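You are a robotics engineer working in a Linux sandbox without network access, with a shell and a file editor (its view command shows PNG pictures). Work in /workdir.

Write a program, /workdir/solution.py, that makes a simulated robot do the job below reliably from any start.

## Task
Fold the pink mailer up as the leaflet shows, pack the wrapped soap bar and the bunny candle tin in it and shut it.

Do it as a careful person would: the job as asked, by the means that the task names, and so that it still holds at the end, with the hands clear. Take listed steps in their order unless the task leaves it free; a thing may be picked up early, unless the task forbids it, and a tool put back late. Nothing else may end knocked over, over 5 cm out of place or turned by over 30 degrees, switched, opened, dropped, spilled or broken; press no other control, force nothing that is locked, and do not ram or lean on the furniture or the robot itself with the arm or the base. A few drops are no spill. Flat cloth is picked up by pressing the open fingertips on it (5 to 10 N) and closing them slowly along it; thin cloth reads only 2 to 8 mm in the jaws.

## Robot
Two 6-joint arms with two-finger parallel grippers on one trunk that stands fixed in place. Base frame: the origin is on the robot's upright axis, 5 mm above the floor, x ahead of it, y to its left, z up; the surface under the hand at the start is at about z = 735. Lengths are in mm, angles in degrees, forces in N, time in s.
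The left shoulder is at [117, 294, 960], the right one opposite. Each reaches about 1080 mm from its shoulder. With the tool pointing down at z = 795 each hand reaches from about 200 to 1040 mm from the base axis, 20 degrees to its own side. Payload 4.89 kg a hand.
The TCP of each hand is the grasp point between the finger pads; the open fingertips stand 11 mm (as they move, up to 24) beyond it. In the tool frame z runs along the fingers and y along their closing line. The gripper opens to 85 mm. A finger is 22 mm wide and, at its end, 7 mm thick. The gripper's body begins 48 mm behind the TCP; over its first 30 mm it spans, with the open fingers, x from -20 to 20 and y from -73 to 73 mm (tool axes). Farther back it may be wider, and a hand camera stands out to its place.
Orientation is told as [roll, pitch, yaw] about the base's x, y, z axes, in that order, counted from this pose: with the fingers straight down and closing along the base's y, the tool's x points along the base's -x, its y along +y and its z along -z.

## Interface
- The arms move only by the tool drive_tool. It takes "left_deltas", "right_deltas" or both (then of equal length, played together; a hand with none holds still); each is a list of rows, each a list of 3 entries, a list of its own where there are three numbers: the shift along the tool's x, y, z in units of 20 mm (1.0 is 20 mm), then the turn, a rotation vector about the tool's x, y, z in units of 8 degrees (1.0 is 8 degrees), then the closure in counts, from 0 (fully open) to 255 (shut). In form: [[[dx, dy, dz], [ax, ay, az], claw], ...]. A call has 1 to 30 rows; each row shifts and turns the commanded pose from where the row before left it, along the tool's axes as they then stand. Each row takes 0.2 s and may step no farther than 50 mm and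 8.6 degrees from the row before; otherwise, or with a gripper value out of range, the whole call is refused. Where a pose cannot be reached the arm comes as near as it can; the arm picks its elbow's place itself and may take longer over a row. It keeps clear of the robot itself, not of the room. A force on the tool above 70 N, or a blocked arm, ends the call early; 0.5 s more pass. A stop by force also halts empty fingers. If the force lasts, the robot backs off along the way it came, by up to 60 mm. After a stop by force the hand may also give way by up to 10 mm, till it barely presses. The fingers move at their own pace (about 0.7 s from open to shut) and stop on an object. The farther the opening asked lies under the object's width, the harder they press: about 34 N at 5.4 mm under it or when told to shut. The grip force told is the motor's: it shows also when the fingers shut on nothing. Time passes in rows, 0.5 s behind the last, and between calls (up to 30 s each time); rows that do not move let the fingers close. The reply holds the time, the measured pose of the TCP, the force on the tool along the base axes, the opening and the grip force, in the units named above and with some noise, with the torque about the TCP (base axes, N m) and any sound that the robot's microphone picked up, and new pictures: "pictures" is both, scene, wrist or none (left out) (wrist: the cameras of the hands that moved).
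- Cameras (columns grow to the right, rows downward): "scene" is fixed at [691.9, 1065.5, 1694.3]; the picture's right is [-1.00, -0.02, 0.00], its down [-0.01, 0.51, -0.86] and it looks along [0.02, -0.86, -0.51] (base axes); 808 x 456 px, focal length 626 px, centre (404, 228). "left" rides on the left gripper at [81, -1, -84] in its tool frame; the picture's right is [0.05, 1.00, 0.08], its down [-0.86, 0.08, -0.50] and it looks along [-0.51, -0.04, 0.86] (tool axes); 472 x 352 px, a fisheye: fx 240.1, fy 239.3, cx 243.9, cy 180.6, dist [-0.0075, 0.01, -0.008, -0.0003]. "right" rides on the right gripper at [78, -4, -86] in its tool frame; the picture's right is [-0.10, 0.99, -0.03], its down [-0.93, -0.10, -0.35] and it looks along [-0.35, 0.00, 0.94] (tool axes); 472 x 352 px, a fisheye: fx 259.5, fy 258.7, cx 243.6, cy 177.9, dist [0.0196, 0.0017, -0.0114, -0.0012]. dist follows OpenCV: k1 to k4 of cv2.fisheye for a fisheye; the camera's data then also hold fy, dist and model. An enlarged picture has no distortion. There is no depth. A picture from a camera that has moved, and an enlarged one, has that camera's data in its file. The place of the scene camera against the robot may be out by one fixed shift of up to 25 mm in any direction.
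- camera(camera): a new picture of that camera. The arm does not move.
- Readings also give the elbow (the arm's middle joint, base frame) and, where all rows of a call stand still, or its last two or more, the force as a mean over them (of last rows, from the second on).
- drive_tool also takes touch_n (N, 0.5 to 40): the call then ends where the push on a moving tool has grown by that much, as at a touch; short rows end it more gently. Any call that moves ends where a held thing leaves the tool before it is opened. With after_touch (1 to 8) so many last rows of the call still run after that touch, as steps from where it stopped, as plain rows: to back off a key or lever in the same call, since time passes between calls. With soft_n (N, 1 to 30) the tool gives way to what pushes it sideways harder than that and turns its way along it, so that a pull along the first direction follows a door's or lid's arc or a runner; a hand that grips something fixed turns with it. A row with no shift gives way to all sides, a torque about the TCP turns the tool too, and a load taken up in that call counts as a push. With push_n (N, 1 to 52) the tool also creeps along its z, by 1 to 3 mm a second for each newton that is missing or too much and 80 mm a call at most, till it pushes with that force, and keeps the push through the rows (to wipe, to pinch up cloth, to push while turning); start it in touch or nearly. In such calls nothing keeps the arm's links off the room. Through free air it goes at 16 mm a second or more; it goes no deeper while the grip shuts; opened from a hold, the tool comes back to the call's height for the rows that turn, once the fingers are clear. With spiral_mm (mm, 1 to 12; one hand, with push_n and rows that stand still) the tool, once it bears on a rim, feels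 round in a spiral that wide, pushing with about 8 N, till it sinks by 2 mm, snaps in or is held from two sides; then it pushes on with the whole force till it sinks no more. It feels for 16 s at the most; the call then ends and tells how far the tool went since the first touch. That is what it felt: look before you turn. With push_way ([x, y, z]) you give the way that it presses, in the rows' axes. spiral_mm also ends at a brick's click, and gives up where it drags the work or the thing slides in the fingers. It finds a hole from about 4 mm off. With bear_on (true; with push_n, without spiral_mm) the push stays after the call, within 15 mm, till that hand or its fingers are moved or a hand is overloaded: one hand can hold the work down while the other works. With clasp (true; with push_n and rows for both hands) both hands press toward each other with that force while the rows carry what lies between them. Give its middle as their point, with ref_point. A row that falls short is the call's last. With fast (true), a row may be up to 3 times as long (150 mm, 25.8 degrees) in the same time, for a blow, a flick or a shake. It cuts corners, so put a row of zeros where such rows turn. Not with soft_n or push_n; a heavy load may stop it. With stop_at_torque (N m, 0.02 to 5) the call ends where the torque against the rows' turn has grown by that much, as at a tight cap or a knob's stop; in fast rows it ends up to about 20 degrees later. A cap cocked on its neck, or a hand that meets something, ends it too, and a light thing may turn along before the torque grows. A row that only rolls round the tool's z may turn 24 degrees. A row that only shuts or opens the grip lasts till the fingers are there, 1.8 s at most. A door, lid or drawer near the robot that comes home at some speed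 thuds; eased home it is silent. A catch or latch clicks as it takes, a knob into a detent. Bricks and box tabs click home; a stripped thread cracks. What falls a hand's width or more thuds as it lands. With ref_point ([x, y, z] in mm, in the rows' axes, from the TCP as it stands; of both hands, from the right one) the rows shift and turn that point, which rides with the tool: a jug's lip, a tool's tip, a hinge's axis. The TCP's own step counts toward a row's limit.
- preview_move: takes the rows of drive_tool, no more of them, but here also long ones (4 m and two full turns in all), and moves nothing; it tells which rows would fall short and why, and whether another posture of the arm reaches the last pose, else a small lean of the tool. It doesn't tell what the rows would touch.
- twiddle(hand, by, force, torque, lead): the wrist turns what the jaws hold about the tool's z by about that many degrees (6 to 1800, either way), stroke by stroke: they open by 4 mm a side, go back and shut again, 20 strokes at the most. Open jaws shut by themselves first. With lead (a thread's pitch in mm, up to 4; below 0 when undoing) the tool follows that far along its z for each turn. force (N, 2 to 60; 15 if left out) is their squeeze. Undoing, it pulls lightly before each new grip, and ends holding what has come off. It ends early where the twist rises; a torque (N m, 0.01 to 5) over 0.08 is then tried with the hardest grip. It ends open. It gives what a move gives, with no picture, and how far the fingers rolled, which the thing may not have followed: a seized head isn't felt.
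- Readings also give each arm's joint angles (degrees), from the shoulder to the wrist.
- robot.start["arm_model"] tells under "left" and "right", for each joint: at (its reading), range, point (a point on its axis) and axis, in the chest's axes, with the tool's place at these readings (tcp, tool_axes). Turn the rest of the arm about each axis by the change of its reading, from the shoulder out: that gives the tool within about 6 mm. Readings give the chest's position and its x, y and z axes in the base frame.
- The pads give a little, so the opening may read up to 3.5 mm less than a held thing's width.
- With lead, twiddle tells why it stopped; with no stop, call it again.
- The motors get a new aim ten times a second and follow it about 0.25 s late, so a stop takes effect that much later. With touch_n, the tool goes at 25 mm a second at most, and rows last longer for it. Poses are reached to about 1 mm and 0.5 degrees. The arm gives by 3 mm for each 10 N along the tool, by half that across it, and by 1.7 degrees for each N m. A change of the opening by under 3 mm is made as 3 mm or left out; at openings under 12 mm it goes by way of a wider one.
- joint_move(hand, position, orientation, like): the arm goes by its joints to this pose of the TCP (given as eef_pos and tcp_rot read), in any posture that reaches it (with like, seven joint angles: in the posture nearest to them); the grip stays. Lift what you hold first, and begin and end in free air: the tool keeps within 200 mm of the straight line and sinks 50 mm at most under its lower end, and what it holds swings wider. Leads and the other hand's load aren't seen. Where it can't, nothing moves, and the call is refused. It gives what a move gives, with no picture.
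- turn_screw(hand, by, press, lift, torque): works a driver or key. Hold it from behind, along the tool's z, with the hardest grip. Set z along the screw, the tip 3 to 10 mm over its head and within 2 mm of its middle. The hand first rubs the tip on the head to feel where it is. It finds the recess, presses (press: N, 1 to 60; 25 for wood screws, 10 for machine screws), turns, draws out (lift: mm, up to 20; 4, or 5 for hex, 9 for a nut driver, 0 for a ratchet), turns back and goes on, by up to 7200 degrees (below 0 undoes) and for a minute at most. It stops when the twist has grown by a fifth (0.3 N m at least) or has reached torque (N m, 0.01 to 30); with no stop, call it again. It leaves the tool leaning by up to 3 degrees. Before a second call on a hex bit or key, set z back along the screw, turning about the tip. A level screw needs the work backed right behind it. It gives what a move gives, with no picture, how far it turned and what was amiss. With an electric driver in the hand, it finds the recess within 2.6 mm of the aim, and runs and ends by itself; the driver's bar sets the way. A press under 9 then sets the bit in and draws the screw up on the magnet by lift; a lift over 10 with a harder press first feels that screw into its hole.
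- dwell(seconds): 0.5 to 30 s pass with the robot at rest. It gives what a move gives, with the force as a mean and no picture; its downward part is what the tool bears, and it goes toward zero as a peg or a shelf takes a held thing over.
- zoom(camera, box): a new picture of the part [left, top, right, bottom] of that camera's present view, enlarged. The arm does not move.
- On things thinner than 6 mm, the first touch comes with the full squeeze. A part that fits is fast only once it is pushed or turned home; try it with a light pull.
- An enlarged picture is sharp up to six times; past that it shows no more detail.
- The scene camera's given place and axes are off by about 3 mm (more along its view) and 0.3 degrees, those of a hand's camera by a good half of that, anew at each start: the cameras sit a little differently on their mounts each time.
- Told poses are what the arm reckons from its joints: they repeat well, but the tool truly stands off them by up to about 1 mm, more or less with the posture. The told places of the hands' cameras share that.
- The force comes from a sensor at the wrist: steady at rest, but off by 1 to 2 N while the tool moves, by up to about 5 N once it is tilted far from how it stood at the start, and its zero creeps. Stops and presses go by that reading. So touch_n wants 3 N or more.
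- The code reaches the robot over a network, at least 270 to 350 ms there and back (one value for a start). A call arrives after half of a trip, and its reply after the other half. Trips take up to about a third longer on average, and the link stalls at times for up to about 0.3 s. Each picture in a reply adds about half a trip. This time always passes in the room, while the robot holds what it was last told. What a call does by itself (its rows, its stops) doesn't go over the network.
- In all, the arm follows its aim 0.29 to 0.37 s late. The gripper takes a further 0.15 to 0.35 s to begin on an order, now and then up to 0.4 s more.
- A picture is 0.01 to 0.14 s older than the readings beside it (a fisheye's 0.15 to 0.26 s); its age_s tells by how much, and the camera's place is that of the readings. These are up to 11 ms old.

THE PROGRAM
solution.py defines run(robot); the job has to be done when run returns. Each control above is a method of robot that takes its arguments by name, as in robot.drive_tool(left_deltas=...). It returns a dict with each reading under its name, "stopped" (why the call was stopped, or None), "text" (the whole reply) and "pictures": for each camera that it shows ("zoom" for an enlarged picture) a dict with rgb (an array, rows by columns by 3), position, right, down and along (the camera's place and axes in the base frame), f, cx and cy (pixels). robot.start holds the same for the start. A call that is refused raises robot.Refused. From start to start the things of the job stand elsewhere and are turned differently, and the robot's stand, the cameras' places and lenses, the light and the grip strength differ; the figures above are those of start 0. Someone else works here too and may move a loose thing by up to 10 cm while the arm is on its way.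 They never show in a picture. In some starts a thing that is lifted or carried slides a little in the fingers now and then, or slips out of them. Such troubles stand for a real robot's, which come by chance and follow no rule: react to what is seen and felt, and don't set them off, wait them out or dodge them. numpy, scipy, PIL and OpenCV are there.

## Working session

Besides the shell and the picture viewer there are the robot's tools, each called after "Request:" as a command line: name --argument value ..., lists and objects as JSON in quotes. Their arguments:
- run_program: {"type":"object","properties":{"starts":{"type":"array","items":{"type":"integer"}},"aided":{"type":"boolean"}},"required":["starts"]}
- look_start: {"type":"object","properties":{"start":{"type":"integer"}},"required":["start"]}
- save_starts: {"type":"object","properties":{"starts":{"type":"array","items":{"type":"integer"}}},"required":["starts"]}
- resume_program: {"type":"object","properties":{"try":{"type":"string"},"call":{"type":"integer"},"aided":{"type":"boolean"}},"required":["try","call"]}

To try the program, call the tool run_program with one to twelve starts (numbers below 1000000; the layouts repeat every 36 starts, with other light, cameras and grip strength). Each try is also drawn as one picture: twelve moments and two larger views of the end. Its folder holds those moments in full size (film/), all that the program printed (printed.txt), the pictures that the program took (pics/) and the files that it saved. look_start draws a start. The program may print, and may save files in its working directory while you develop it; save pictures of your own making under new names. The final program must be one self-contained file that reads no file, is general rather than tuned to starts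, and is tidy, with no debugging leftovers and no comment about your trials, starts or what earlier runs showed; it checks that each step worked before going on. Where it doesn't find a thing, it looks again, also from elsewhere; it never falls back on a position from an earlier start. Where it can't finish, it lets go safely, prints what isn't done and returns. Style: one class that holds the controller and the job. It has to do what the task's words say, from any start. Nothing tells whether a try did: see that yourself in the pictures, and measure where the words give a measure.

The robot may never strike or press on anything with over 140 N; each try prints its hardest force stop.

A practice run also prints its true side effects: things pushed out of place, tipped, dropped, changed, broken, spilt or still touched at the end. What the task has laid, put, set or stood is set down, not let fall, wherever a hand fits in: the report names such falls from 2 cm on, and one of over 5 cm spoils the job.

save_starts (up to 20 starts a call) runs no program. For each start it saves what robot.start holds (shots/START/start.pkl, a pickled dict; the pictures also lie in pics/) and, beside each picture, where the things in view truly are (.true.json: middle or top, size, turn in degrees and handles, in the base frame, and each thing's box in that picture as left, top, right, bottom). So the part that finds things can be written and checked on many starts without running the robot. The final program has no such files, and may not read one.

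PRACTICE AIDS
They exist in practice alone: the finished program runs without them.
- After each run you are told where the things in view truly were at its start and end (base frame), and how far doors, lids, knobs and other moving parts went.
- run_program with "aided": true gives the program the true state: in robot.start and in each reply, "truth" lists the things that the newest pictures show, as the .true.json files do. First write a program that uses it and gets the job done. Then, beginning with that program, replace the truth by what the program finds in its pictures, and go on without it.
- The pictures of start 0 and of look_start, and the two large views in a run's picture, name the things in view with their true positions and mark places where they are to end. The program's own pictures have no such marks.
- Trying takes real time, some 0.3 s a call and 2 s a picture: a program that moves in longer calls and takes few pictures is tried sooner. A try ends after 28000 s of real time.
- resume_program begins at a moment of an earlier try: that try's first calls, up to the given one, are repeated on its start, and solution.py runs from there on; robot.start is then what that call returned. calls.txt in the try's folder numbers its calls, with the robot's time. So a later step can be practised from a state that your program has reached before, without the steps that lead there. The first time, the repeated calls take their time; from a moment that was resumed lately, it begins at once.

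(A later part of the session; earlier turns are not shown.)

Request:
run_program --starts '[1035,1036,1038,1041,1042,1043,1008,1012,1016,1018]'

```text
start 1035: the program ran to its end; ended at 919 s after 338 calls; force stops 0; side effects: none; picture: runs/060_start1035/film.png
truly, at the start (base frame, mm): pink mailer middle [702.0, -160.0, 739.0], turned -44.0 degrees; wrapped soap bar middle [824.0, -507.0, 747.0], turned -52.0 degrees; pink mailer inside top [705.0, -157.0, 740.0], turned -44.0 degrees; bunny candle tin middle [757.0, 184.0, 747.0], turned -170.0 degrees; pink mailer left lid wing middle [740.0, 31.0, 739.0], turned to 0.0 degrees (shut 90.0, open 0.0); pink mailer left back ear middle [677.0, -23.0, 739.0], turned to 0.0 degrees (shut 90.0, open 0.0); pink mailer left inner wall middle [562.0, -26.0, 739.0], turned to -0.0 degrees (shut 90.0, open 0.0); pink mailer left wall top middle [587.0, -49.0, 739.0], turned to -0.0 degrees (shut 90.0, open 0.0); pink mailer left outer wall middle [612.0, -73.0, 739.0], turned to -0.0 degrees (shut 90.0, open 0.0); pink mailer lid middle [816.0, -41.0, 739.0], turned to -0.0 degrees (shut 90.0, open 0.0); pink mailer back wall middle [760.0, -100.0, 739.0], turned to -0.0 degrees (shut 90.0, open 0.0); pink mailer tuck flap middle [870.0, 15.0, 739.0], turned to -0.0 degrees (shut 90.0, open 0.0); pink mailer left front ear middle [564.0, -141.0, 739.0], turned to -0.0 degrees (shut 90.0, open 0.0); pink mailer right front ear middle [727.0, -297.0, 739.0], turned to -0.0 degrees (shut 90.0, open 0.0); striped carousel roof middle [811.0, 316.0, 760.0], turned -102.0 degrees; pink mailer front wall middle [645.0, -220.0, 739.0], turned to 0.0 degrees (shut 90.0, open 0.0)
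truly, at the end (base frame, mm): pink mailer left wall top middle [554.0, 42.0, 802.0], turned to 94.3 degrees (shut 90.0, open 0.0); pink mailer right wall top middle [555.0, -139.0, 802.0], turned to 91.9 degrees (shut 90.0, open 0.0); pink mailer left lid wing middle [556.0, 32.0, 777.0], turned to 94.0 degrees (shut 90.0, open 0.0); pink mailer right lid wing middle [557.0, -129.0, 777.0], turned to 94.2 degrees (shut 90.0, open 0.0); pink mailer left outer wall middle [554.0, 45.0, 771.0], turned to 89.6 degrees (shut 90.0, open 0.0); pink mailer right outer wall middle [555.0, -142.0, 771.0], turned to 89.6 degrees (shut 90.0, open 0.0); pink mailer left inner wall middle [554.0, 38.0, 771.0], turned to 85.0 degrees (shut 90.0, open 0.0); pink mailer right inner wall middle [555.0, -135.0, 771.0], turned to 87.5 degrees (shut 90.0, open 0.0); pink mailer lid middle [555.0, -49.0, 799.0], turned to 91.4 degrees (shut 90.0, open 0.0); pink mailer front wall middle [503.0, -49.0, 770.0], turned to 89.2 degrees (shut 90.0, open 0.0); pink mailer back wall middle [606.0, -48.0, 770.0], turned to 91.2 degrees (shut 90.0, open 0.0); striped carousel roof middle [811.0, 316.0, 760.0], turned -102.0 degrees
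truly, parts that move: pink mailer left lid wing turns from 90 (shut) to 0 (open) degrees: 0 at the start, -0.6 to 163.4 on the way, 94 at the end; pink mailer left back ear turns from 90 (shut) to 0 (open) degrees: 0 at the start, -43.1 to 157.2 on the way, 89.5 at the end; pink mailer left inner wall turns from 90 (shut) to 0 (open) degrees: -0 at the start, -0 to 135.5 on the way, 85 at the end; pink mailer left wall top turns from 90 (shut) to 0 (open) degrees: -0 at the start, -0.8 to 94.9 on the way, 94.3 at the end; pink mailer left outer wall turns from 90 (shut) to 0 (open) degrees: -0 at the start, -0.1 to 90.5 on the way, 89.6 at the end; pink mailer lid turns from 90 (shut) to 0 (open) degrees: -0 at the start, -8.7 to 91.4 on the way, 91.4 at the end; pink mailer back wall turns from 90 (shut) to 0 (open) degrees: -0 at the start, -0 to 151.8 on the way, 91.2 at the end; pink mailer tuck flap turns from 90 (shut) to 0 (open) degrees: -0 at the start, -0 to 119.1 on the way, 88.1 at the end
Could not fold the front wall up: the finger did not get under the flap.
Could not pack the tin: the tin is not in the jaws.
The mailer is packed and shut.

start 1036: the program ran to its end; ended at 740 s after 283 calls; force stops 0; side effects: none; picture: runs/060_start1036/film.png
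truly, at the start (base frame, mm): pink mailer middle [571.0, -227.0, 747.0], turned -137.0 degrees; wrapped soap bar middle [788.0, 13.0, 757.0], turned -87.0 degrees; pink mailer inside top [573.0, -230.0, 749.0], turned -137.0 degrees; bunny candle tin middle [508.0, -506.0, 755.0], turned -41.0 degrees; striped carousel roof middle [645.0, 251.0, 769.0], turned -56.0 degrees; pink mailer right inner wall middle [429.0, -359.0, 747.0], turned to -0.0 degrees (shut 90.0, open 0.0); pink mailer left front ear middle [597.0, -90.0, 747.0], turned to -0.0 degrees (shut 90.0, open 0.0); pink mailer right wall top middle [454.0, -336.0, 747.0], turned to -0.0 degrees (shut 90.0, open 0.0); pink mailer left inner wall middle [712.0, -94.0, 747.0], turned to -0.0 degrees (shut 90.0, open 0.0); pink mailer left wall top middle [687.0, -118.0, 747.0], turned to -0.0 degrees (shut 90.0, open 0.0); pink mailer right outer wall middle [479.0, -312.0, 747.0], turned to -0.0 degrees (shut 90.0, open 0.0); pink mailer left outer wall middle [662.0, -141.0, 747.0], turned to -0.0 degrees (shut 90.0, open 0.0); pink mailer right back ear middle [544.0, -363.0, 747.0], turned to 0.0 degrees (shut 90.0, open 0.0); pink mailer right front ear middle [433.0, -244.0, 747.0], turned to -0.0 degrees (shut 90.0, open 0.0); pink mailer front wall middle [514.0, -166.0, 747.0], turned to 0.0 degrees (shut 90.0, open 0.0); pink mailer right lid wing middle [606.0, -419.0, 747.0], turned to 0.0 degrees (shut 90.0, open 0.0)
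truly, at the end (base frame, mm): pink mailer left wall top middle [519.0, -66.0, 810.0], turned to 93.2 degrees (shut 90.0, open 0.0); pink mailer right wall top middle [499.0, -246.0, 810.0], turned to 92.8 degrees (shut 90.0, open 0.0); pink mailer left lid wing middle [520.0, -75.0, 785.0], turned to 91.5 degrees (shut 90.0, open 0.0); pink mailer right lid wing middle [502.0, -236.0, 785.0], turned to 94.1 degrees (shut 90.0, open 0.0); pink mailer left outer wall middle [520.0, -63.0, 779.0], turned to 89.6 degrees (shut 90.0, open 0.0); pink mailer right outer wall middle [499.0, -249.0, 779.0], turned to 89.6 degrees (shut 90.0, open 0.0); pink mailer left inner wall middle [519.0, -70.0, 779.0], turned to 86.2 degrees (shut 90.0, open 0.0); pink mailer right inner wall middle [500.0, -242.0, 779.0], turned to 86.5 degrees (shut 90.0, open 0.0); pink mailer lid middle [510.0, -156.0, 808.0], turned to 91.4 degrees (shut 90.0, open 0.0); pink mailer front wall middle [458.0, -150.0, 779.0], turned to 89.2 degrees (shut 90.0, open 0.0); pink mailer back wall middle [560.0, -162.0, 779.0], turned to 91.2 degrees (shut 90.0, open 0.0); striped carousel roof middle [645.0, 251.0, 769.0], turned -56.0 degrees
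truly, parts that move: pink mailer right inner wall turns from 90 (shut) to 0 (open) degrees: -0 at the start, -0 to 131.2 on the way, 86.5 at the end; pink mailer left front ear turns from 90 (shut) to 0 (open) degrees: -0 at the start, -38.3 to 159 on the way, 89.4 at the end; pink mailer right wall top turns from 90 (shut) to 0 (open) degrees: -0 at the start, -0.7 to 94.9 on the way, 92.8 at the end; pink mailer left inner wall turns from 90 (shut) to 0 (open) degrees: -0 at the start, -0 to 131.1 on the way, 86.2 at the end; pink mailer left wall top turns from 90 (shut) to 0 (open) degrees: -0 at the start, -0.8 to 94.4 on the way, 93.2 at the end; pink mailer right outer wall turns from 90 (shut) to 0 (open) degrees: -0 at the start, -0.1 to 90.5 on the way, 89.6 at the end; pink mailer left outer wall turns from 90 (shut) to 0 (open) degrees: -0 at the start, -0.2 to 90.5 on the way, 89.6 at the end; pink mailer right back ear turns from 90 (shut) to 0 (open) degrees: 0 at the start, -39.2 to 156 on the way, 89.5 at the end
The mailer is packed and shut.

start 1038: the program ran to its end; ended at 799 s after 320 calls; force stops 0; side effects: none; picture: runs/060_start1038/film.png
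truly, at the start (base frame, mm): pink mailer middle [688.0, -288.0, 739.0], turned 128.0 degrees; wrapped soap bar middle [738.0, -579.0, 748.0], turned -118.0 degrees; pink mailer inside top [685.0, -291.0, 741.0], turned 128.0 degrees; bunny candle tin middle [682.0, 16.0, 747.0], turned 39.0 degrees; pink mailer tuck flap middle [496.0, -436.0, 739.0], turned to -0.0 degrees (shut 90.0, open 0.0); pink mailer lid middle [558.0, -388.0, 739.0], turned to -0.0 degrees (shut 90.0, open 0.0); flowered carousel column middle [697.0, 308.0, 797.0], turned -88.0 degrees; pink mailer left lid wing middle [622.0, -472.0, 739.0], turned to 0.0 degrees (shut 90.0, open 0.0); striped carousel roof middle [823.0, 200.0, 760.0], turned -97.0 degrees; pink mailer right lid wing middle [494.0, -305.0, 739.0], turned to 0.0 degrees (shut 90.0, open 0.0); pink mailer right inner wall middle [570.0, -135.0, 739.0], turned to -0.0 degrees (shut 90.0, open 0.0); pink mailer right front ear middle [684.0, -149.0, 739.0], turned to -0.0 degrees (shut 90.0, open 0.0); pink mailer right wall top middle [590.0, -161.0, 739.0], turned to -0.0 degrees (shut 90.0, open 0.0); pink mailer back wall middle [622.0, -339.0, 739.0], turned to -0.0 degrees (shut 90.0, open 0.0); pink mailer right outer wall middle [612.0, -189.0, 739.0], turned to -0.0 degrees (shut 90.0, open 0.0); pink mailer left back ear middle [692.0, -427.0, 739.0], turned to 0.0 degrees (shut 90.0, open 0.0)
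truly, at the end (base frame, mm): pink mailer middle [438.0, -177.0, 739.0], turned -153.0 degrees; wrapped soap bar middle [475.0, -166.0, 751.0], turned -63.0 degrees; pink mailer inside top [439.0, -181.0, 741.0], turned -153.0 degrees; bunny candle tin middle [415.0, -205.0, 750.0], turned -19.0 degrees; pink mailer tuck flap middle [449.0, -201.0, 924.0], turned to 32.0 degrees (shut 90.0, open 0.0); pink mailer left lid wing middle [553.0, -172.0, 852.0], turned to 0.2 degrees (shut 90.0, open 0.0); pink mailer right lid wing middle [364.0, -266.0, 852.0], turned to 1.4 degrees (shut 90.0, open 0.0); pink mailer left wall top middle [518.0, -137.0, 802.0], turned to 93.9 degrees (shut 90.0, open 0.0); pink mailer lid middle [459.0, -219.0, 852.0], turned to 3.8 degrees (shut 90.0, open 0.0); pink mailer right wall top middle [357.0, -217.0, 802.0], turned to 92.9 degrees (shut 90.0, open 0.0); pink mailer left outer wall middle [521.0, -135.0, 771.0], turned to 89.6 degrees (shut 90.0, open 0.0); pink mailer left inner wall middle [515.0, -138.0, 771.0], turned to 85.4 degrees (shut 90.0, open 0.0); pink mailer right outer wall middle [354.0, -219.0, 771.0], turned to 89.6 degrees (shut 90.0, open 0.0); pink mailer right inner wall middle [360.0, -216.0, 771.0], turned to 86.4 degrees (shut 90.0, open 0.0); pink mailer front wall middle [414.0, -131.0, 770.0], turned to 89.5 degrees (shut 90.0, open 0.0); pink mailer back wall middle [461.0, -223.0, 771.0], turned to 90.6 degrees (shut 90.0, open 0.0)
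truly, parts that move: pink mailer tuck flap turns from 90 (shut) to 0 (open) degrees: -0 at the start, -0 to 67.3 on the way, 32 at the end; pink mailer lid turns from 90 (shut) to 0 (open) degrees: -0 at the start, -0 to 15 on the way, 3.8 at the end; pink mailer left lid wing turns from 90 (shut) to 0 (open) degrees: 0 at the start, 0 to 0.3 on the way, 0.2 at the end; pink mailer right lid wing turns from 90 (shut) to 0 (open) degrees: 0 at the start, 0 to 1.5 on the way, 1.4 at the end; pink mailer right inner wall turns from 90 (shut) to 0 (open) degrees: -0 at the start, -0 to 99.6 on the way, 86.4 at the end; pink mailer right front ear turns from 90 (shut) to 0 (open) degrees: -0 at the start, -19.4 to 161.3 on the way, 89.4 at the end; pink mailer right wall top turns from 90 (shut) to 0 (open) degrees: -0 at the start, -0.8 to 97.6 on the way, 92.9 at the end; pink mailer back wall turns from 90 (shut) to 0 (open) degrees: -0 at the start, -0 to 145 on the way, 90.6 at the end
Could not curl the tuck flap: the finger did not get under the flap.
Could not fold the lid's right wing: a move was stopped (refused: row 1 steps farther than a row can; nothing moved).
Could not fold the lid's right wing: the fold ('wing', 1) stands at 3 degrees.
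Could not fold the lid's right wing: a move was stopped (out of reach).
Could not fold the lid's right wing: a move was stopped (out of reach).
Not done: fold the lid's right wing, fold the lid's left wing, shut the lid.

start 1041: the program ran to its end; ended at 822 s after 302 calls; force stops 0; side effects: none; picture: runs/060_start1041/film.png
truly, at the start (base frame, mm): pink mailer middle [746.0, -65.0, 738.0], turned 168.0 degrees; wrapped soap bar middle [891.0, -262.0, 747.0], turned 2.0 degrees; pink mailer inside top [745.0, -69.0, 739.0], turned 168.0 degrees; bunny candle tin middle [929.0, 200.0, 746.0], turned -148.0 degrees; pink mailer tuck flap middle [696.0, -302.0, 738.0], turned to -0.0 degrees (shut 90.0, open 0.0); pink mailer right lid wing middle [609.0, -204.0, 738.0], turned to 0.0 degrees (shut 90.0, open 0.0); pink mailer lid middle [712.0, -226.0, 738.0], turned to -0.0 degrees (shut 90.0, open 0.0); pink mailer right back ear middle [619.0, -121.0, 738.0], turned to 0.0 degrees (shut 90.0, open 0.0); pink mailer back wall middle [729.0, -146.0, 738.0], turned to -0.0 degrees (shut 90.0, open 0.0); pink mailer left lid wing middle [815.0, -247.0, 738.0], turned to 0.0 degrees (shut 90.0, open 0.0); pink mailer right front ear middle [653.0, 38.0, 738.0], turned to -0.0 degrees (shut 90.0, open 0.0); pink mailer left back ear middle [839.0, -168.0, 738.0], turned to 0.0 degrees (shut 90.0, open 0.0); pink mailer right outer wall middle [624.0, -39.0, 738.0], turned to -0.0 degrees (shut 90.0, open 0.0); pink mailer right wall top middle [590.0, -32.0, 738.0], turned to -0.0 degrees (shut 90.0, open 0.0); pink mailer right inner wall middle [557.0, -25.0, 738.0], turned to -0.0 degrees (shut 90.0, open 0.0); striped carousel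 roof middle [731.0, 409.0, 759.0], turned -65.0 degrees
truly, at the end (base frame, mm): pink mailer left wall top middle [565.0, 87.0, 801.0], turned to 93.4 degrees (shut 90.0, open 0.0); pink mailer right wall top middle [550.0, -93.0, 801.0], turned to 90.9 degrees (shut 90.0, open 0.0); pink mailer left lid wing middle [566.0, 78.0, 776.0], turned to 92.1 degrees (shut 90.0, open 0.0); pink mailer right lid wing middle [552.0, -84.0, 776.0], turned to 92.4 degrees (shut 90.0, open 0.0); pink mailer left outer wall middle [566.0, 90.0, 770.0], turned to 89.6 degrees (shut 90.0, open 0.0); pink mailer right outer wall middle [550.0, -96.0, 770.0], turned to 89.6 degrees (shut 90.0, open 0.0); pink mailer left inner wall middle [565.0, 83.0, 770.0], turned to 85.9 degrees (shut 90.0, open 0.0); pink mailer right inner wall middle [550.0, -89.0, 770.0], turned to 88.5 degrees (shut 90.0, open 0.0); pink mailer lid middle [558.0, -3.0, 799.0], turned to 91.4 degrees (shut 90.0, open 0.0); pink mailer front wall middle [506.0, 2.0, 769.0], turned to 89.2 degrees (shut 90.0, open 0.0); pink mailer back wall middle [608.0, -7.0, 770.0], turned to 91.2 degrees (shut 90.0, open 0.0); striped carousel roof middle [731.0, 409.0, 759.0], turned -65.0 degrees
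truly, parts that move: pink mailer tuck flap turns from 90 (shut) to 0 (open) degrees: -0 at the start, -0 to 115.5 on the way, 88.2 at the end; pink mailer right lid wing turns from 90 (shut) to 0 (open) degrees: 0 at the start, 0 to 162.3 on the way, 92.4 at the end; pink mailer lid turns from 90 (shut) to 0 (open) degrees: -0 at the start, -5 to 91.5 on the way, 91.4 at the end; pink mailer right back ear turns from 90 (shut) to 0 (open) degrees: 0 at the start, -45.6 to 156.2 on the way, 89.4 at the end; pink mailer back wall turns from 90 (shut) to 0 (open) degrees: -0 at the start, -0 to 152.6 on the way, 91.2 at the end; pink mailer left lid wing turns from 90 (shut) to 0 (open) degrees: 0 at the start, -1.5 to 161.8 on the way, 92.1 at the end; pink mailer right front ear turns from 90 (shut) to 0 (open) degrees: -0 at the start, -46.2 to 162.5 on the way, 89.4 at the end; pink mailer left back ear turns from 90 (shut) to 0 (open) degrees: 0 at the start, -45.6 to 158.4 on the way, 89.5 at the end
The mailer is packed and shut.

start 1042: the program ran to its end; ended at 847 s after 315 calls; force stops 0; side effects: none; picture: runs/060_start1042/film.png
truly, at the start (base frame, mm): pink mailer middle [607.0, -237.0, 742.0], turned 58.0 degrees; wrapped soap bar middle [875.0, -582.0, 751.0], turned 123.0 degrees; pink mailer inside top [604.0, -235.0, 744.0], turned 58.0 degrees; bunny candle tin middle [904.0, 144.0, 751.0], turned -115.0 degrees; pink mailer left front ear middle [616.0, -376.0, 742.0], turned to -0.0 degrees (shut 90.0, open 0.0); pink mailer right lid wing middle [523.0, -61.0, 742.0], turned to 0.0 degrees (shut 90.0, open 0.0); pink mailer left inner wall middle [504.0, -402.0, 742.0], turned to -0.0 degrees (shut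 90.0, open 0.0); pink mailer left wall top middle [522.0, -373.0, 742.0], turned to -0.0 degrees (shut 90.0, open 0.0); pink mailer left outer wall middle [541.0, -343.0, 742.0], turned to -0.0 degrees (shut 90.0, open 0.0); pink mailer right back ear middle [598.0, -99.0, 742.0], turned to 0.0 degrees (shut 90.0, open 0.0); pink mailer right inner wall middle [710.0, -73.0, 742.0], turned to -0.0 degrees (shut 90.0, open 0.0); pink mailer right wall top middle [692.0, -102.0, 742.0], turned to -0.0 degrees (shut 90.0, open 0.0); pink mailer front wall middle [677.0, -281.0, 742.0], turned to 0.0 degrees (shut 90.0, open 0.0); pink mailer right outer wall middle [673.0, -131.0, 742.0], turned to -0.0 degrees (shut 90.0, open 0.0); pink mailer lid middle [468.0, -150.0, 742.0], turned to -0.0 degrees (shut 90.0, open 0.0); pink mailer left back ear middle [478.0, -290.0, 742.0], turned to 0.0 degrees (shut 90.0, open 0.0)
truly, at the end (base frame, mm): pink mailer right wall top middle [539.0, -230.0, 805.0], turned to 92.5 degrees (shut 90.0, open 0.0); pink mailer left wall top middle [549.0, -50.0, 805.0], turned to 92.8 degrees (shut 90.0, open 0.0); pink mailer right lid wing middle [541.0, -220.0, 780.0], turned to 94.4 degrees (shut 90.0, open 0.0); pink mailer left lid wing middle [550.0, -59.0, 780.0], turned to 93.2 degrees (shut 90.0, open 0.0); pink mailer right outer wall middle [539.0, -233.0, 774.0], turned to 89.6 degrees (shut 90.0, open 0.0); pink mailer left outer wall middle [549.0, -47.0, 774.0], turned to 89.6 degrees (shut 90.0, open 0.0); pink mailer right inner wall middle [539.0, -226.0, 774.0], turned to 86.9 degrees (shut 90.0, open 0.0); pink mailer left inner wall middle [549.0, -54.0, 774.0], turned to 86.5 degrees (shut 90.0, open 0.0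); pink mailer lid middle [544.0, -140.0, 803.0], turned to 91.4 degrees (shut 90.0, open 0.0); pink mailer front wall middle [492.0, -137.0, 774.0], turned to 89.2 degrees (shut 90.0, open 0.0); pink mailer back wall middle [594.0, -143.0, 774.0], turned to 91.2 degrees (shut 90.0, open 0.0); striped carousel roof middle [735.0, 266.0, 763.0], turned -106.0 degrees
truly, parts that move: pink mailer left front ear turns from 90 (shut) to 0 (open) degrees: -0 at the start, -27.6 to 158.8 on the way, 89.4 at the end; pink mailer right lid wing turns from 90 (shut) to 0 (open) degrees: 0 at the start, 0 to 163.7 on the way, 94.4 at the end; pink mailer left inner wall turns from 90 (shut) to 0 (open) degrees: -0 at the start, -0 to 125.9 on the way, 86.5 at the end; pink mailer left wall top turns from 90 (shut) to 0 (open) degrees: -0 at the start, -0.8 to 94 on the way, 92.8 at the end; pink mailer left outer wall turns from 90 (shut) to 0 (open) degrees: -0 at the start, -0.1 to 90.5 on the way, 89.6 at the end; pink mailer right back ear turns from 90 (shut) to 0 (open) degrees: 0 at the start, -29.1 to 156.1 on the way, 89.5 at the end; pink mailer right inner wall turns from 90 (shut) to 0 (open) degrees: -0 at the start, -0 to 130.8 on the way, 86.9 at the end; pink mailer right wall top turns from 90 (shut) to 0 (open) degrees: -0 at the start, -0.7 to 94.9 on the way, 92.5 at the end
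Could not pack the soap: the soap is not in the jaws.
The mailer is packed and shut.

start 1043: the program ran to its end; ended at 763 s after 285 calls; force stops 0; side effects: none; picture: runs/060_start1043/film.png
truly, at the start (base frame, mm): pink mailer middle [720.0, 4.0, 735.0], turned 156.0 degrees; wrapped soap bar middle [906.0, -356.0, 745.0], turned 119.0 degrees; pink mailer inside top [718.0, 0.0, 737.0], turned 156.0 degrees; bunny candle tin middle [690.0, 260.0, 743.0], turned 75.0 degrees; pink mailer tuck flap middle [620.0, -217.0, 735.0], turned to -0.0 degrees (shut 90.0, open 0.0); pink mailer lid middle [652.0, -146.0, 735.0], turned to -0.0 degrees (shut 90.0, open 0.0); pink mailer left lid wing middle [748.0, -189.0, 735.0], turned to 0.0 degrees (shut 90.0, open 0.0); pink mailer right lid wing middle [556.0, -102.0, 735.0], turned to 0.0 degrees (shut 90.0, open 0.0); pink mailer back wall middle [686.0, -72.0, 735.0], turned to -0.0 degrees (shut 90.0, open 0.0); pink mailer left back ear middle [789.0, -117.0, 735.0], turned to 0.0 degrees (shut 90.0, open 0.0); pink mailer right back ear middle [584.0, -24.0, 735.0], turned to 0.0 degrees (shut 90.0, open 0.0); pink mailer right inner wall middle [543.0, 84.0, 735.0], turned to -0.0 degrees (shut 90.0, open 0.0); pink mailer right wall top middle [574.0, 70.0, 735.0], turned to -0.0 degrees (shut 90.0, open 0.0); pink mailer right front ear middle [651.0, 125.0, 735.0], turned to -0.0 degrees (shut 90.0, open 0.0); pink mailer right outer wall middle [606.0, 56.0, 735.0], turned to -0.0 degrees (shut 90.0, open 0.0); pink mailer left outer wall middle [834.0, -47.0, 735.0], turned to -0.0 degrees (shut 90.0, open 0.0)
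truly, at the end (base frame, mm): pink mailer left wall top middle [481.0, -10.0, 798.0], turned to 92.9 degrees (shut 90.0, open 0.0); pink mailer right wall top middle [526.0, -185.0, 798.0], turned to 91.6 degrees (shut 90.0, open 0.0); pink mailer left lid wing middle [485.0, -19.0, 773.0], turned to 92.9 degrees (shut 90.0, open 0.0); pink mailer right lid wing middle [525.0, -175.0, 773.0], turned to 93.2 degrees (shut 90.0, open 0.0); pink mailer left outer wall middle [480.0, -7.0, 767.0], turned to 89.6 degrees (shut 90.0, open 0.0); pink mailer right outer wall middle [527.0, -188.0, 767.0], turned to 89.6 degrees (shut 90.0, open 0.0); pink mailer left inner wall middle [482.0, -14.0, 768.0], turned to 86.4 degrees (shut 90.0, open 0.0); pink mailer right inner wall middle [525.0, -181.0, 768.0], turned to 87.8 degrees (shut 90.0, open 0.0); pink mailer lid middle [504.0, -97.0, 796.0], turned to 91.4 degrees (shut 90.0, open 0.0); pink mailer front wall middle [453.0, -110.0, 767.0], turned to 89.2 degrees (shut 90.0, open 0.0); pink mailer back wall middle [553.0, -85.0, 767.0], turned to 91.2 degrees (shut 90.0, open 0.0)
truly, parts that move: pink mailer tuck flap turns from 90 (shut) to 0 (open) degrees: -0 at the start, -0 to 116.5 on the way, 88.2 at the end; pink mailer lid turns from 90 (shut) to 0 (open) degrees: -0 at the start, -3.7 to 91.4 on the way, 91.4 at the end; pink mailer left lid wing turns from 90 (shut) to 0 (open) degrees: 0 at the start, -0.3 to 163.2 on the way, 92.9 at the end; pink mailer right lid wing turns from 90 (shut) to 0 (open) degrees: 0 at the start, 0 to 163.9 on the way, 93.2 at the end; pink mailer back wall turns from 90 (shut) to 0 (open) degrees: -0 at the start, -0 to 152.3 on the way, 91.2 at the end; pink mailer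 left back ear turns from 90 (shut) to 0 (open) degrees: 0 at the start, -44.2 to 157.4 on the way, 89.5 at the end; pink mailer right back ear turns from 90 (shut) to 0 (open) degrees: 0 at the start, -44.2 to 155.7 on the way, 89.5 at the end; pink mailer right inner wall turns from 90 (shut) to 0 (open) degrees: -0 at the start, -0 to 130.7 on the way, 87.8 at the end
The mailer is packed and shut.

start 1008: the program ran to its end; ended at 755 s after 286 calls; force stops 0; side effects: none; picture: runs/060_start1008/film.png
truly, at the start (base frame, mm): pink mailer middle [690.0, -296.0, 736.0], turned 119.0 degrees; wrapped soap bar middle [683.0, -604.0, 745.0], turned 40.0 degrees; pink mailer inside top [687.0, -298.0, 738.0], turned 119.0 degrees; bunny candle tin middle [845.0, -77.0, 744.0], turned 120.0 degrees; pink mailer tuck flap middle [479.0, -414.0, 736.0], turned to -0.0 degrees (shut 90.0, open 0.0); pink mailer left lid wing middle [598.0, -468.0, 736.0], turned to 0.0 degrees (shut 90.0, open 0.0); pink mailer lid middle [546.0, -376.0, 736.0], turned to -0.0 degrees (shut 90.0, open 0.0); pink mailer left back ear middle [674.0, -434.0, 736.0], turned to 0.0 degrees (shut 90.0, open 0.0); pink mailer back wall middle [617.0, -337.0, 736.0], turned to -0.0 degrees (shut 90.0, open 0.0); pink mailer right lid wing middle [495.0, -284.0, 736.0], turned to 0.0 degrees (shut 90.0, open 0.0); pink mailer right back ear middle [564.0, -238.0, 736.0], turned to 0.0 degrees (shut 90.0, open 0.0); pink mailer left outer wall middle [751.0, -405.0, 736.0], turned to -0.0 degrees (shut 90.0, open 0.0); pink mailer left wall top middle [768.0, -436.0, 736.0], turned to -0.0 degrees (shut 90.0, open 0.0); pink mailer left inner wall middle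 [784.0, -465.0, 736.0], turned to -0.0 degrees (shut 90.0, open 0.0); pink mailer right outer wall middle [629.0, -187.0, 736.0], turned to -0.0 degrees (shut 90.0, open 0.0); pink mailer left front ear middle [816.0, -355.0, 736.0], turned to -0.0 degrees (shut 90.0, open 0.0)
truly, at the end (base frame, mm): pink mailer left wall top middle [562.0, -117.0, 799.0], turned to 92.9 degrees (shut 90.0, open 0.0); pink mailer right wall top middle [517.0, -292.0, 799.0], turned to 91.7 degrees (shut 90.0, open 0.0); pink mailer left lid wing middle [561.0, -128.0, 774.0], turned to 95.3 degrees (shut 90.0, open 0.0); pink mailer right lid wing middle [521.0, -282.0, 774.0], turned to 94.6 degrees (shut 90.0, open 0.0); pink mailer left outer wall middle [563.0, -114.0, 768.0], turned to 89.6 degrees (shut 90.0, open 0.0); pink mailer right outer wall middle [516.0, -295.0, 768.0], turned to 89.6 degrees (shut 90.0, open 0.0); pink mailer left inner wall middle [561.0, -121.0, 768.0], turned to 86.4 degrees (shut 90.0, open 0.0); pink mailer right inner wall middle [518.0, -288.0, 768.0], turned to 87.7 degrees (shut 90.0, open 0.0); pink mailer lid middle [540.0, -205.0, 797.0], turned to 91.4 degrees (shut 90.0, open 0.0); pink mailer front wall middle [490.0, -192.0, 768.0], turned to 89.2 degrees (shut 90.0, open 0.0); pink mailer back wall middle [589.0, -217.0, 768.0], turned to 91.2 degrees (shut 90.0, open 0.0); striped carousel roof middle [756.0, 145.0, 760.0], turned -60.0 degrees
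truly, parts that move: pink mailer tuck flap turns from 90 (shut) to 0 (open) degrees: -0 at the start, -0 to 117.9 on the way, 88.2 at the end; pink mailer left lid wing turns from 90 (shut) to 0 (open) degrees: 0 at the start, -1.5 to 165.9 on the way, 95.3 at the end; pink mailer lid turns from 90 (shut) to 0 (open) degrees: -0 at the start, -2.7 to 91.5 on the way, 91.4 at the end; pink mailer left back ear turns from 90 (shut) to 0 (open) degrees: 0 at the start, -35.5 to 158.5 on the way, 89.5 at the end; pink mailer back wall turns from 90 (shut) to 0 (open) degrees: -0 at the start, -0 to 150.5 on the way, 91.2 at the end; pink mailer right lid wing turns from 90 (shut) to 0 (open) degrees: 0 at the start, 0 to 166.1 on the way, 94.6 at the end; pink mailer right back ear turns from 90 (shut) to 0 (open) degrees: 0 at the start, -35.5 to 156.2 on the way, 89.4 at the end; pink mailer left outer wall turns from 90 (shut) to 0 (open) degrees: -0 at the start, -0 to 90.4 on the way, 89.6 at the end
The mailer is packed and shut.

start 1012: the program ran to its end; ended at 876 s after 316 calls; force stops 0; side effects: none; picture: runs/060_start1012/film.png
truly, at the start (base frame, mm): pink mailer middle [591.0, 77.0, 732.0], turned -81.0 degrees; wrapped soap bar middle [876.0, -34.0, 742.0], turned -132.0 degrees; pink mailer inside top [595.0, 78.0, 734.0], turned -81.0 degrees; bunny candle tin middle [723.0, 304.0, 740.0], turned 104.0 degrees; pink mailer right inner wall middle [622.0, -114.0, 732.0], turned to -0.0 degrees (shut 90.0, open 0.0); pink mailer right wall top middle [616.0, -81.0, 732.0], turned to -0.0 degrees (shut 90.0, open 0.0); pink mailer right front ear middle [528.0, -47.0, 732.0], turned to -0.0 degrees (shut 90.0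, open 0.0); pink mailer right outer wall middle [611.0, -46.0, 732.0], turned to -0.0 degrees (shut 90.0, open 0.0); pink mailer left inner wall middle [560.0, 268.0, 732.0], turned to -0.0 degrees (shut 90.0, open 0.0); pink mailer left wall top middle [565.0, 235.0, 732.0], turned to -0.0 degrees (shut 90.0, open 0.0); pink mailer left back ear middle [653.0, 201.0, 732.0], turned to 0.0 degrees (shut 90.0, open 0.0); pink mailer left outer wall middle [571.0, 200.0, 732.0], turned to -0.0 degrees (shut 90.0, open 0.0); striped carousel roof middle [556.0, 483.0, 753.0], turned -97.0 degrees; pink mailer left lid wing middle [736.0, 207.0, 732.0], turned to 0.0 degrees (shut 90.0, open 0.0); pink mailer right back ear middle [689.0, -21.0, 732.0], turned to 0.0 degrees (shut 90.0, open 0.0); pink mailer front wall middle [509.0, 64.0, 732.0], turned to 0.0 degrees (shut 90.0, open 0.0)
truly, at the end (base frame, mm): pink mailer right wall top middle [510.0, -17.0, 795.0], turned to 92.7 degrees (shut 90.0, open 0.0); pink mailer left wall top middle [514.0, 163.0, 795.0], turned to 94.4 degrees (shut 90.0, open 0.0); pink mailer right lid wing middle [512.0, -8.0, 770.0], turned to 93.0 degrees (shut 90.0, open 0.0); pink mailer left lid wing middle [515.0, 154.0, 770.0], turned to 92.4 degrees (shut 90.0, open 0.0); pink mailer right outer wall middle [510.0, -20.0, 764.0], turned to 89.6 degrees (shut 90.0, open 0.0); pink mailer left outer wall middle [514.0, 167.0, 764.0], turned to 89.6 degrees (shut 90.0, open 0.0); pink mailer right inner wall middle [510.0, -13.0, 764.0], turned to 86.6 degrees (shut 90.0, open 0.0); pink mailer left inner wall middle [514.0, 159.0, 764.0], turned to 85.0 degrees (shut 90.0, open 0.0); pink mailer lid middle [512.0, 73.0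, 793.0], turned to 91.4 degrees (shut 90.0, open 0.0); pink mailer front wall middle [460.0, 74.0, 764.0], turned to 89.2 degrees (shut 90.0, open 0.0); pink mailer back wall middle [563.0, 72.0, 764.0], turned to 91.2 degrees (shut 90.0, open 0.0); striped carousel roof middle [556.0, 483.0, 753.0], turned -97.0 degrees
truly, parts that move: pink mailer right inner wall turns from 90 (shut) to 0 (open) degrees: -0 at the start, -0 to 105.3 on the way, 86.6 at the end; pink mailer right wall top turns from 90 (shut) to 0 (open) degrees: -0 at the start, -0.7 to 98.2 on the way, 92.7 at the end; pink mailer right front ear turns from 90 (shut) to 0 (open) degrees: -0 at the start, -38.6 to 158.9 on the way, 89.4 at the end; pink mailer right outer wall turns from 90 (shut) to 0 (open) degrees: -0 at the start, -0 to 90.4 on the way, 89.6 at the end; pink mailer left inner wall turns from 90 (shut) to 0 (open) degrees: -0 at the start, -0 to 110.1 on the way, 85 at the end; pink mailer left wall top turns from 90 (shut) to 0 (open) degrees: -0 at the start, -0.8 to 99.2 on the way, 94.4 at the end; pink mailer left back ear turns from 90 (shut) to 0 (open) degrees: 0 at the start, -37.6 to 157 on the way, 89.5 at the end; pink mailer left outer wall turns from 90 (shut) to 0 (open) degrees: -0 at the start, -0 to 90.4 on the way, 89.6 at the end
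Could not shut the lid: the fold lid stands at 83 degrees.
The mailer is packed and shut.

start 1016: the program ran to its end; ended at 841 s after 308 calls; force stops 0; side effects: none; picture: runs/060_start1016/film.png
truly, at the start (base frame, mm): pink mailer middle [691.0, -68.0, 745.0], turned -45.0 degrees; wrapped soap bar middle [870.0, -388.0, 754.0], turned -72.0 degrees; pink mailer inside top [694.0, -65.0, 747.0], turned -45.0 degrees; bunny candle tin middle [856.0, 205.0, 753.0], turned 110.0 degrees; pink mailer right front ear middle [713.0, -205.0, 745.0], turned to -0.0 degrees (shut 90.0, open 0.0); pink mailer left inner wall middle [554.0, 69.0, 745.0], turned to -0.0 degrees (shut 90.0, open 0.0); pink mailer left wall top middle [578.0, 45.0, 745.0], turned to -0.0 degrees (shut 90.0, open 0.0); pink mailer front wall middle [632.0, -127.0, 745.0], turned to 0.0 degrees (shut 90.0, open 0.0); pink mailer left outer wall middle [602.0, 20.0, 745.0], turned to -0.0 degrees (shut 90.0, open 0.0); pink mailer left back ear middle [669.0, 69.0, 745.0], turned to 0.0 degrees (shut 90.0, open 0.0); pink mailer right outer wall middle [779.0, -157.0, 745.0], turned to -0.0 degrees (shut 90.0, open 0.0); pink mailer right wall top middle [804.0, -181.0, 745.0], turned to -0.0 degrees (shut 90.0, open 0.0); pink mailer left front ear middle [553.0, -47.0, 745.0], turned to -0.0 degrees (shut 90.0, open 0.0); pink mailer left lid wing middle [732.0, 122.0, 745.0], turned to 0.0 degrees (shut 90.0, open 0.0); pink mailer right inner wall middle [828.0, -205.0, 745.0], turned to -0.0 degrees (shut 90.0, open 0.0); pink mailer back wall middle [749.0, -9.0, 745.0], turned to -0.0 degrees (shut 90.0, open 0.0)
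truly, at the end (base frame, mm): pink mailer right wall top middle [495.0, -129.0, 808.0], turned to 93.2 degrees (shut 90.0, open 0.0); pink mailer left wall top middle [489.0, 51.0, 808.0], turned to 92.8 degrees (shut 90.0, open 0.0); pink mailer right lid wing middle [497.0, -119.0, 783.0], turned to 94.7 degrees (shut 90.0, open 0.0); pink mailer left lid wing middle [491.0, 41.0, 783.0], turned to 94.0 degrees (shut 90.0, open 0.0); pink mailer right outer wall middle [496.0, -132.0, 777.0], turned to 89.6 degrees (shut 90.0, open 0.0); pink mailer left outer wall middle [489.0, 54.0, 777.0], turned to 89.6 degrees (shut 90.0, open 0.0); pink mailer right inner wall middle [495.0, -125.0, 777.0], turned to 86.1 degrees (shut 90.0, open 0.0); pink mailer left inner wall middle [489.0, 47.0, 777.0], turned to 86.5 degrees (shut 90.0, open 0.0); pink mailer lid middle [492.0, -39.0, 806.0], turned to 91.4 degrees (shut 90.0, open 0.0); pink mailer front wall middle [440.0, -41.0, 777.0], turned to 89.2 degrees (shut 90.0, open 0.0); pink mailer back wall middle [543.0, -37.0, 777.0], turned to 91.1 degrees (shut 90.0, open 0.0); striped carousel roof middle [718.0, 357.0, 768.0], turned -40.0 degrees
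truly, parts that move: pink mailer right front ear turns from 90 (shut) to 0 (open) degrees: -0 at the start, -34.3 to 159.8 on the way, 89.4 at the end; pink mailer left inner wall turns from 90 (shut) to 0 (open) degrees: -0 at the start, -0 to 130.8 on the way, 86.5 at the end; pink mailer left wall top turns from 90 (shut) to 0 (open) degrees: -0 at the start, -0.7 to 94.1 on the way, 92.8 at the end; pink mailer front wall turns from 90 (shut) to 0 (open) degrees: 0 at the start, 0 to 150.6 on the way, 89.2 at the end; pink mailer left outer wall turns from 90 (shut) to 0 (open) degrees: -0 at the start, -0.1 to 90.5 on the way, 89.6 at the end; pink mailer left back ear turns from 90 (shut) to 0 (open) degrees: 0 at the start, -31.8 to 157.5 on the way, 89.5 at the end; pink mailer right outer wall turns from 90 (shut) to 0 (open) degrees: -0 at the start, -0 to 90.5 on the way, 89.6 at the end; pink mailer right wall top turns from 90 (shut) to 0 (open) degrees: -0 at the start, -0.7 to 94.9 on the way, 93.2 at the end
Could not pack the soap: the load has slipped out of the jaws.
The mailer is packed and shut.

start 1018: the program ran to its end; ended at 890 s after 336 calls; force stops 0; side effects: none; picture: runs/060_start1018/film.png
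truly, at the start (base frame, mm): pink mailer middle [671.0, -468.0, 748.0], turned 63.0 degrees; wrapped soap bar middle [712.0, -105.0, 756.0], turned 107.0 degrees; pink mailer inside top [668.0, -466.0, 750.0], turned 63.0 degrees; bunny candle tin middle [809.0, -690.0, 756.0], turned -17.0 degrees; pink mailer left lid wing middle [477.0, -486.0, 748.0], turned to 0.0 degrees (shut 90.0, open 0.0); pink mailer tuck flap middle [456.0, -357.0, 748.0], turned to -0.0 degrees (shut 90.0, open 0.0); pink mailer lid middle [525.0, -393.0, 748.0], turned to -0.0 degrees (shut 90.0, open 0.0); pink mailer left back ear middle [547.0, -531.0, 748.0], turned to 0.0 degrees (shut 90.0, open 0.0); pink mailer back wall middle [598.0, -430.0, 748.0], turned to -0.0 degrees (shut 90.0, open 0.0); pink mailer right lid wing middle [574.0, -299.0, 748.0], turned to 0.0 degrees (shut 90.0, open 0.0); pink mailer left outer wall middle [614.0, -579.0, 748.0], turned to -0.0 degrees (shut 90.0, open 0.0); pink mailer left wall top middle [598.0, -610.0, 748.0], turned to -0.0 degrees (shut 90.0, open 0.0); flowered carousel column middle [775.0, 251.0, 803.0], turned -102.0 degrees; pink mailer left inner wall middle [582.0, -640.0, 748.0], turned to -0.0 degrees (shut 90.0, open 0.0); pink mailer right back ear middle [651.0, -331.0, 748.0], turned to 0.0 degrees (shut 90.0, open 0.0)
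truly, at the end (base frame, mm): pink mailer right wall top middle [546.0, -292.0, 811.0], turned to 92.5 degrees (shut 90.0, open 0.0); pink mailer left wall top middle [534.0, -112.0, 811.0], turned to 92.4 degrees (shut 90.0, open 0.0); pink mailer right lid wing middle [547.0, -283.0, 786.0], turned to 93.8 degrees (shut 90.0, open 0.0); pink mailer left lid wing middle [536.0, -122.0, 786.0], turned to 94.5 degrees (shut 90.0, open 0.0); pink mailer right outer wall middle [546.0, -296.0, 780.0], turned to 89.6 degrees (shut 90.0, open 0.0); pink mailer left outer wall middle [534.0, -109.0, 780.0], turned to 89.6 degrees (shut 90.0, open 0.0); pink mailer right inner wall middle [546.0, -289.0, 780.0], turned to 86.9 degrees (shut 90.0, open 0.0); pink mailer left inner wall middle [535.0, -116.0, 780.0], turned to 86.9 degrees (shut 90.0, open 0.0); pink mailer lid middle [540.0, -202.0, 809.0], turned to 91.4 degrees (shut 90.0, open 0.0); pink mailer front wall middle [488.0, -206.0, 779.0], turned to 89.2 degrees (shut 90.0, open 0.0); pink mailer back wall middle [591.0, -199.0, 780.0], turned to 91.2 degrees (shut 90.0, open 0.0); striped carousel roof middle [811.0, 76.0, 771.0], turned -119.0 degrees
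truly, parts that move: pink mailer left lid wing turns from 90 (shut) to 0 (open) degrees: 0 at the start, -1.5 to 164.2 on the way, 94.5 at the end; pink mailer tuck flap turns from 90 (shut) to 0 (open) degrees: -0 at the start, -0 to 118 on the way, 88.2 at the end; pink mailer lid turns from 90 (shut) to 0 (open) degrees: -0 at the start, -6.6 to 91.5 on the way, 91.4 at the end; pink mailer left back ear turns from 90 (shut) to 0 (open) degrees: 0 at the start, -47.7 to 156.9 on the way, 89.5 at the end; pink mailer back wall turns from 90 (shut) to 0 (open) degrees: -0 at the start, -0 to 153.1 on the way, 91.2 at the end; pink mailer right lid wing turns from 90 (shut) to 0 (open) degrees: 0 at the start, 0 to 164.5 on the way, 93.8 at the end; pink mailer left outer wall turns from 90 (shut) to 0 (open) degrees: -0 at the start, -0.1 to 90.5 on the way, 89.6 at the end; pink mailer left wall top turns from 90 (shut) to 0 (open) degrees: -0 at the start, -0.7 to 93.6 on the way, 92.4 at the end
Could not find the things: the soap and the tin were not both found.
Could not find the things: the soap and the tin were not both found.
Could not find the things: the soap and the tin were not both found.
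The mailer is packed and shut.
```

```bash
cd /workdir && RETRY=3 ./mk; tail -75 runs/060_start1038/calls.txt | head -45 | awk '{printf "%s:%s%s ", $1,$2,substr($4,1,1)}'
```

```text
245:653.0d 246:655.7d 247:657.7d 248:660.2d 249:660.5c 250:662.6d 251:662.9c 252:667.8d 253:668.1c 254:668.6c 255:671.0d 256:674.3d 257:676.5d 258:677.8d 259:678.1c 260:683.1d 261:687.3d 262:688.4d 263:691.0d 264:692.5d 265:694.7d 266:696.7d 267:700.8d 268:701.1c 269:701.6c 270:705.0d 271:705.3c 272:705.8c 273:708.3d 274:711.6d 275:713.7d 276:715.1d 277:715.4c 278:720.4d 279:724.9d 280:726.0d 281:728.7d 282:733.2d 283:736.3d 284:737.9d 285:741.2d 286:741.5c 287:742.0c 288:746.8d 289:747.1c 
```

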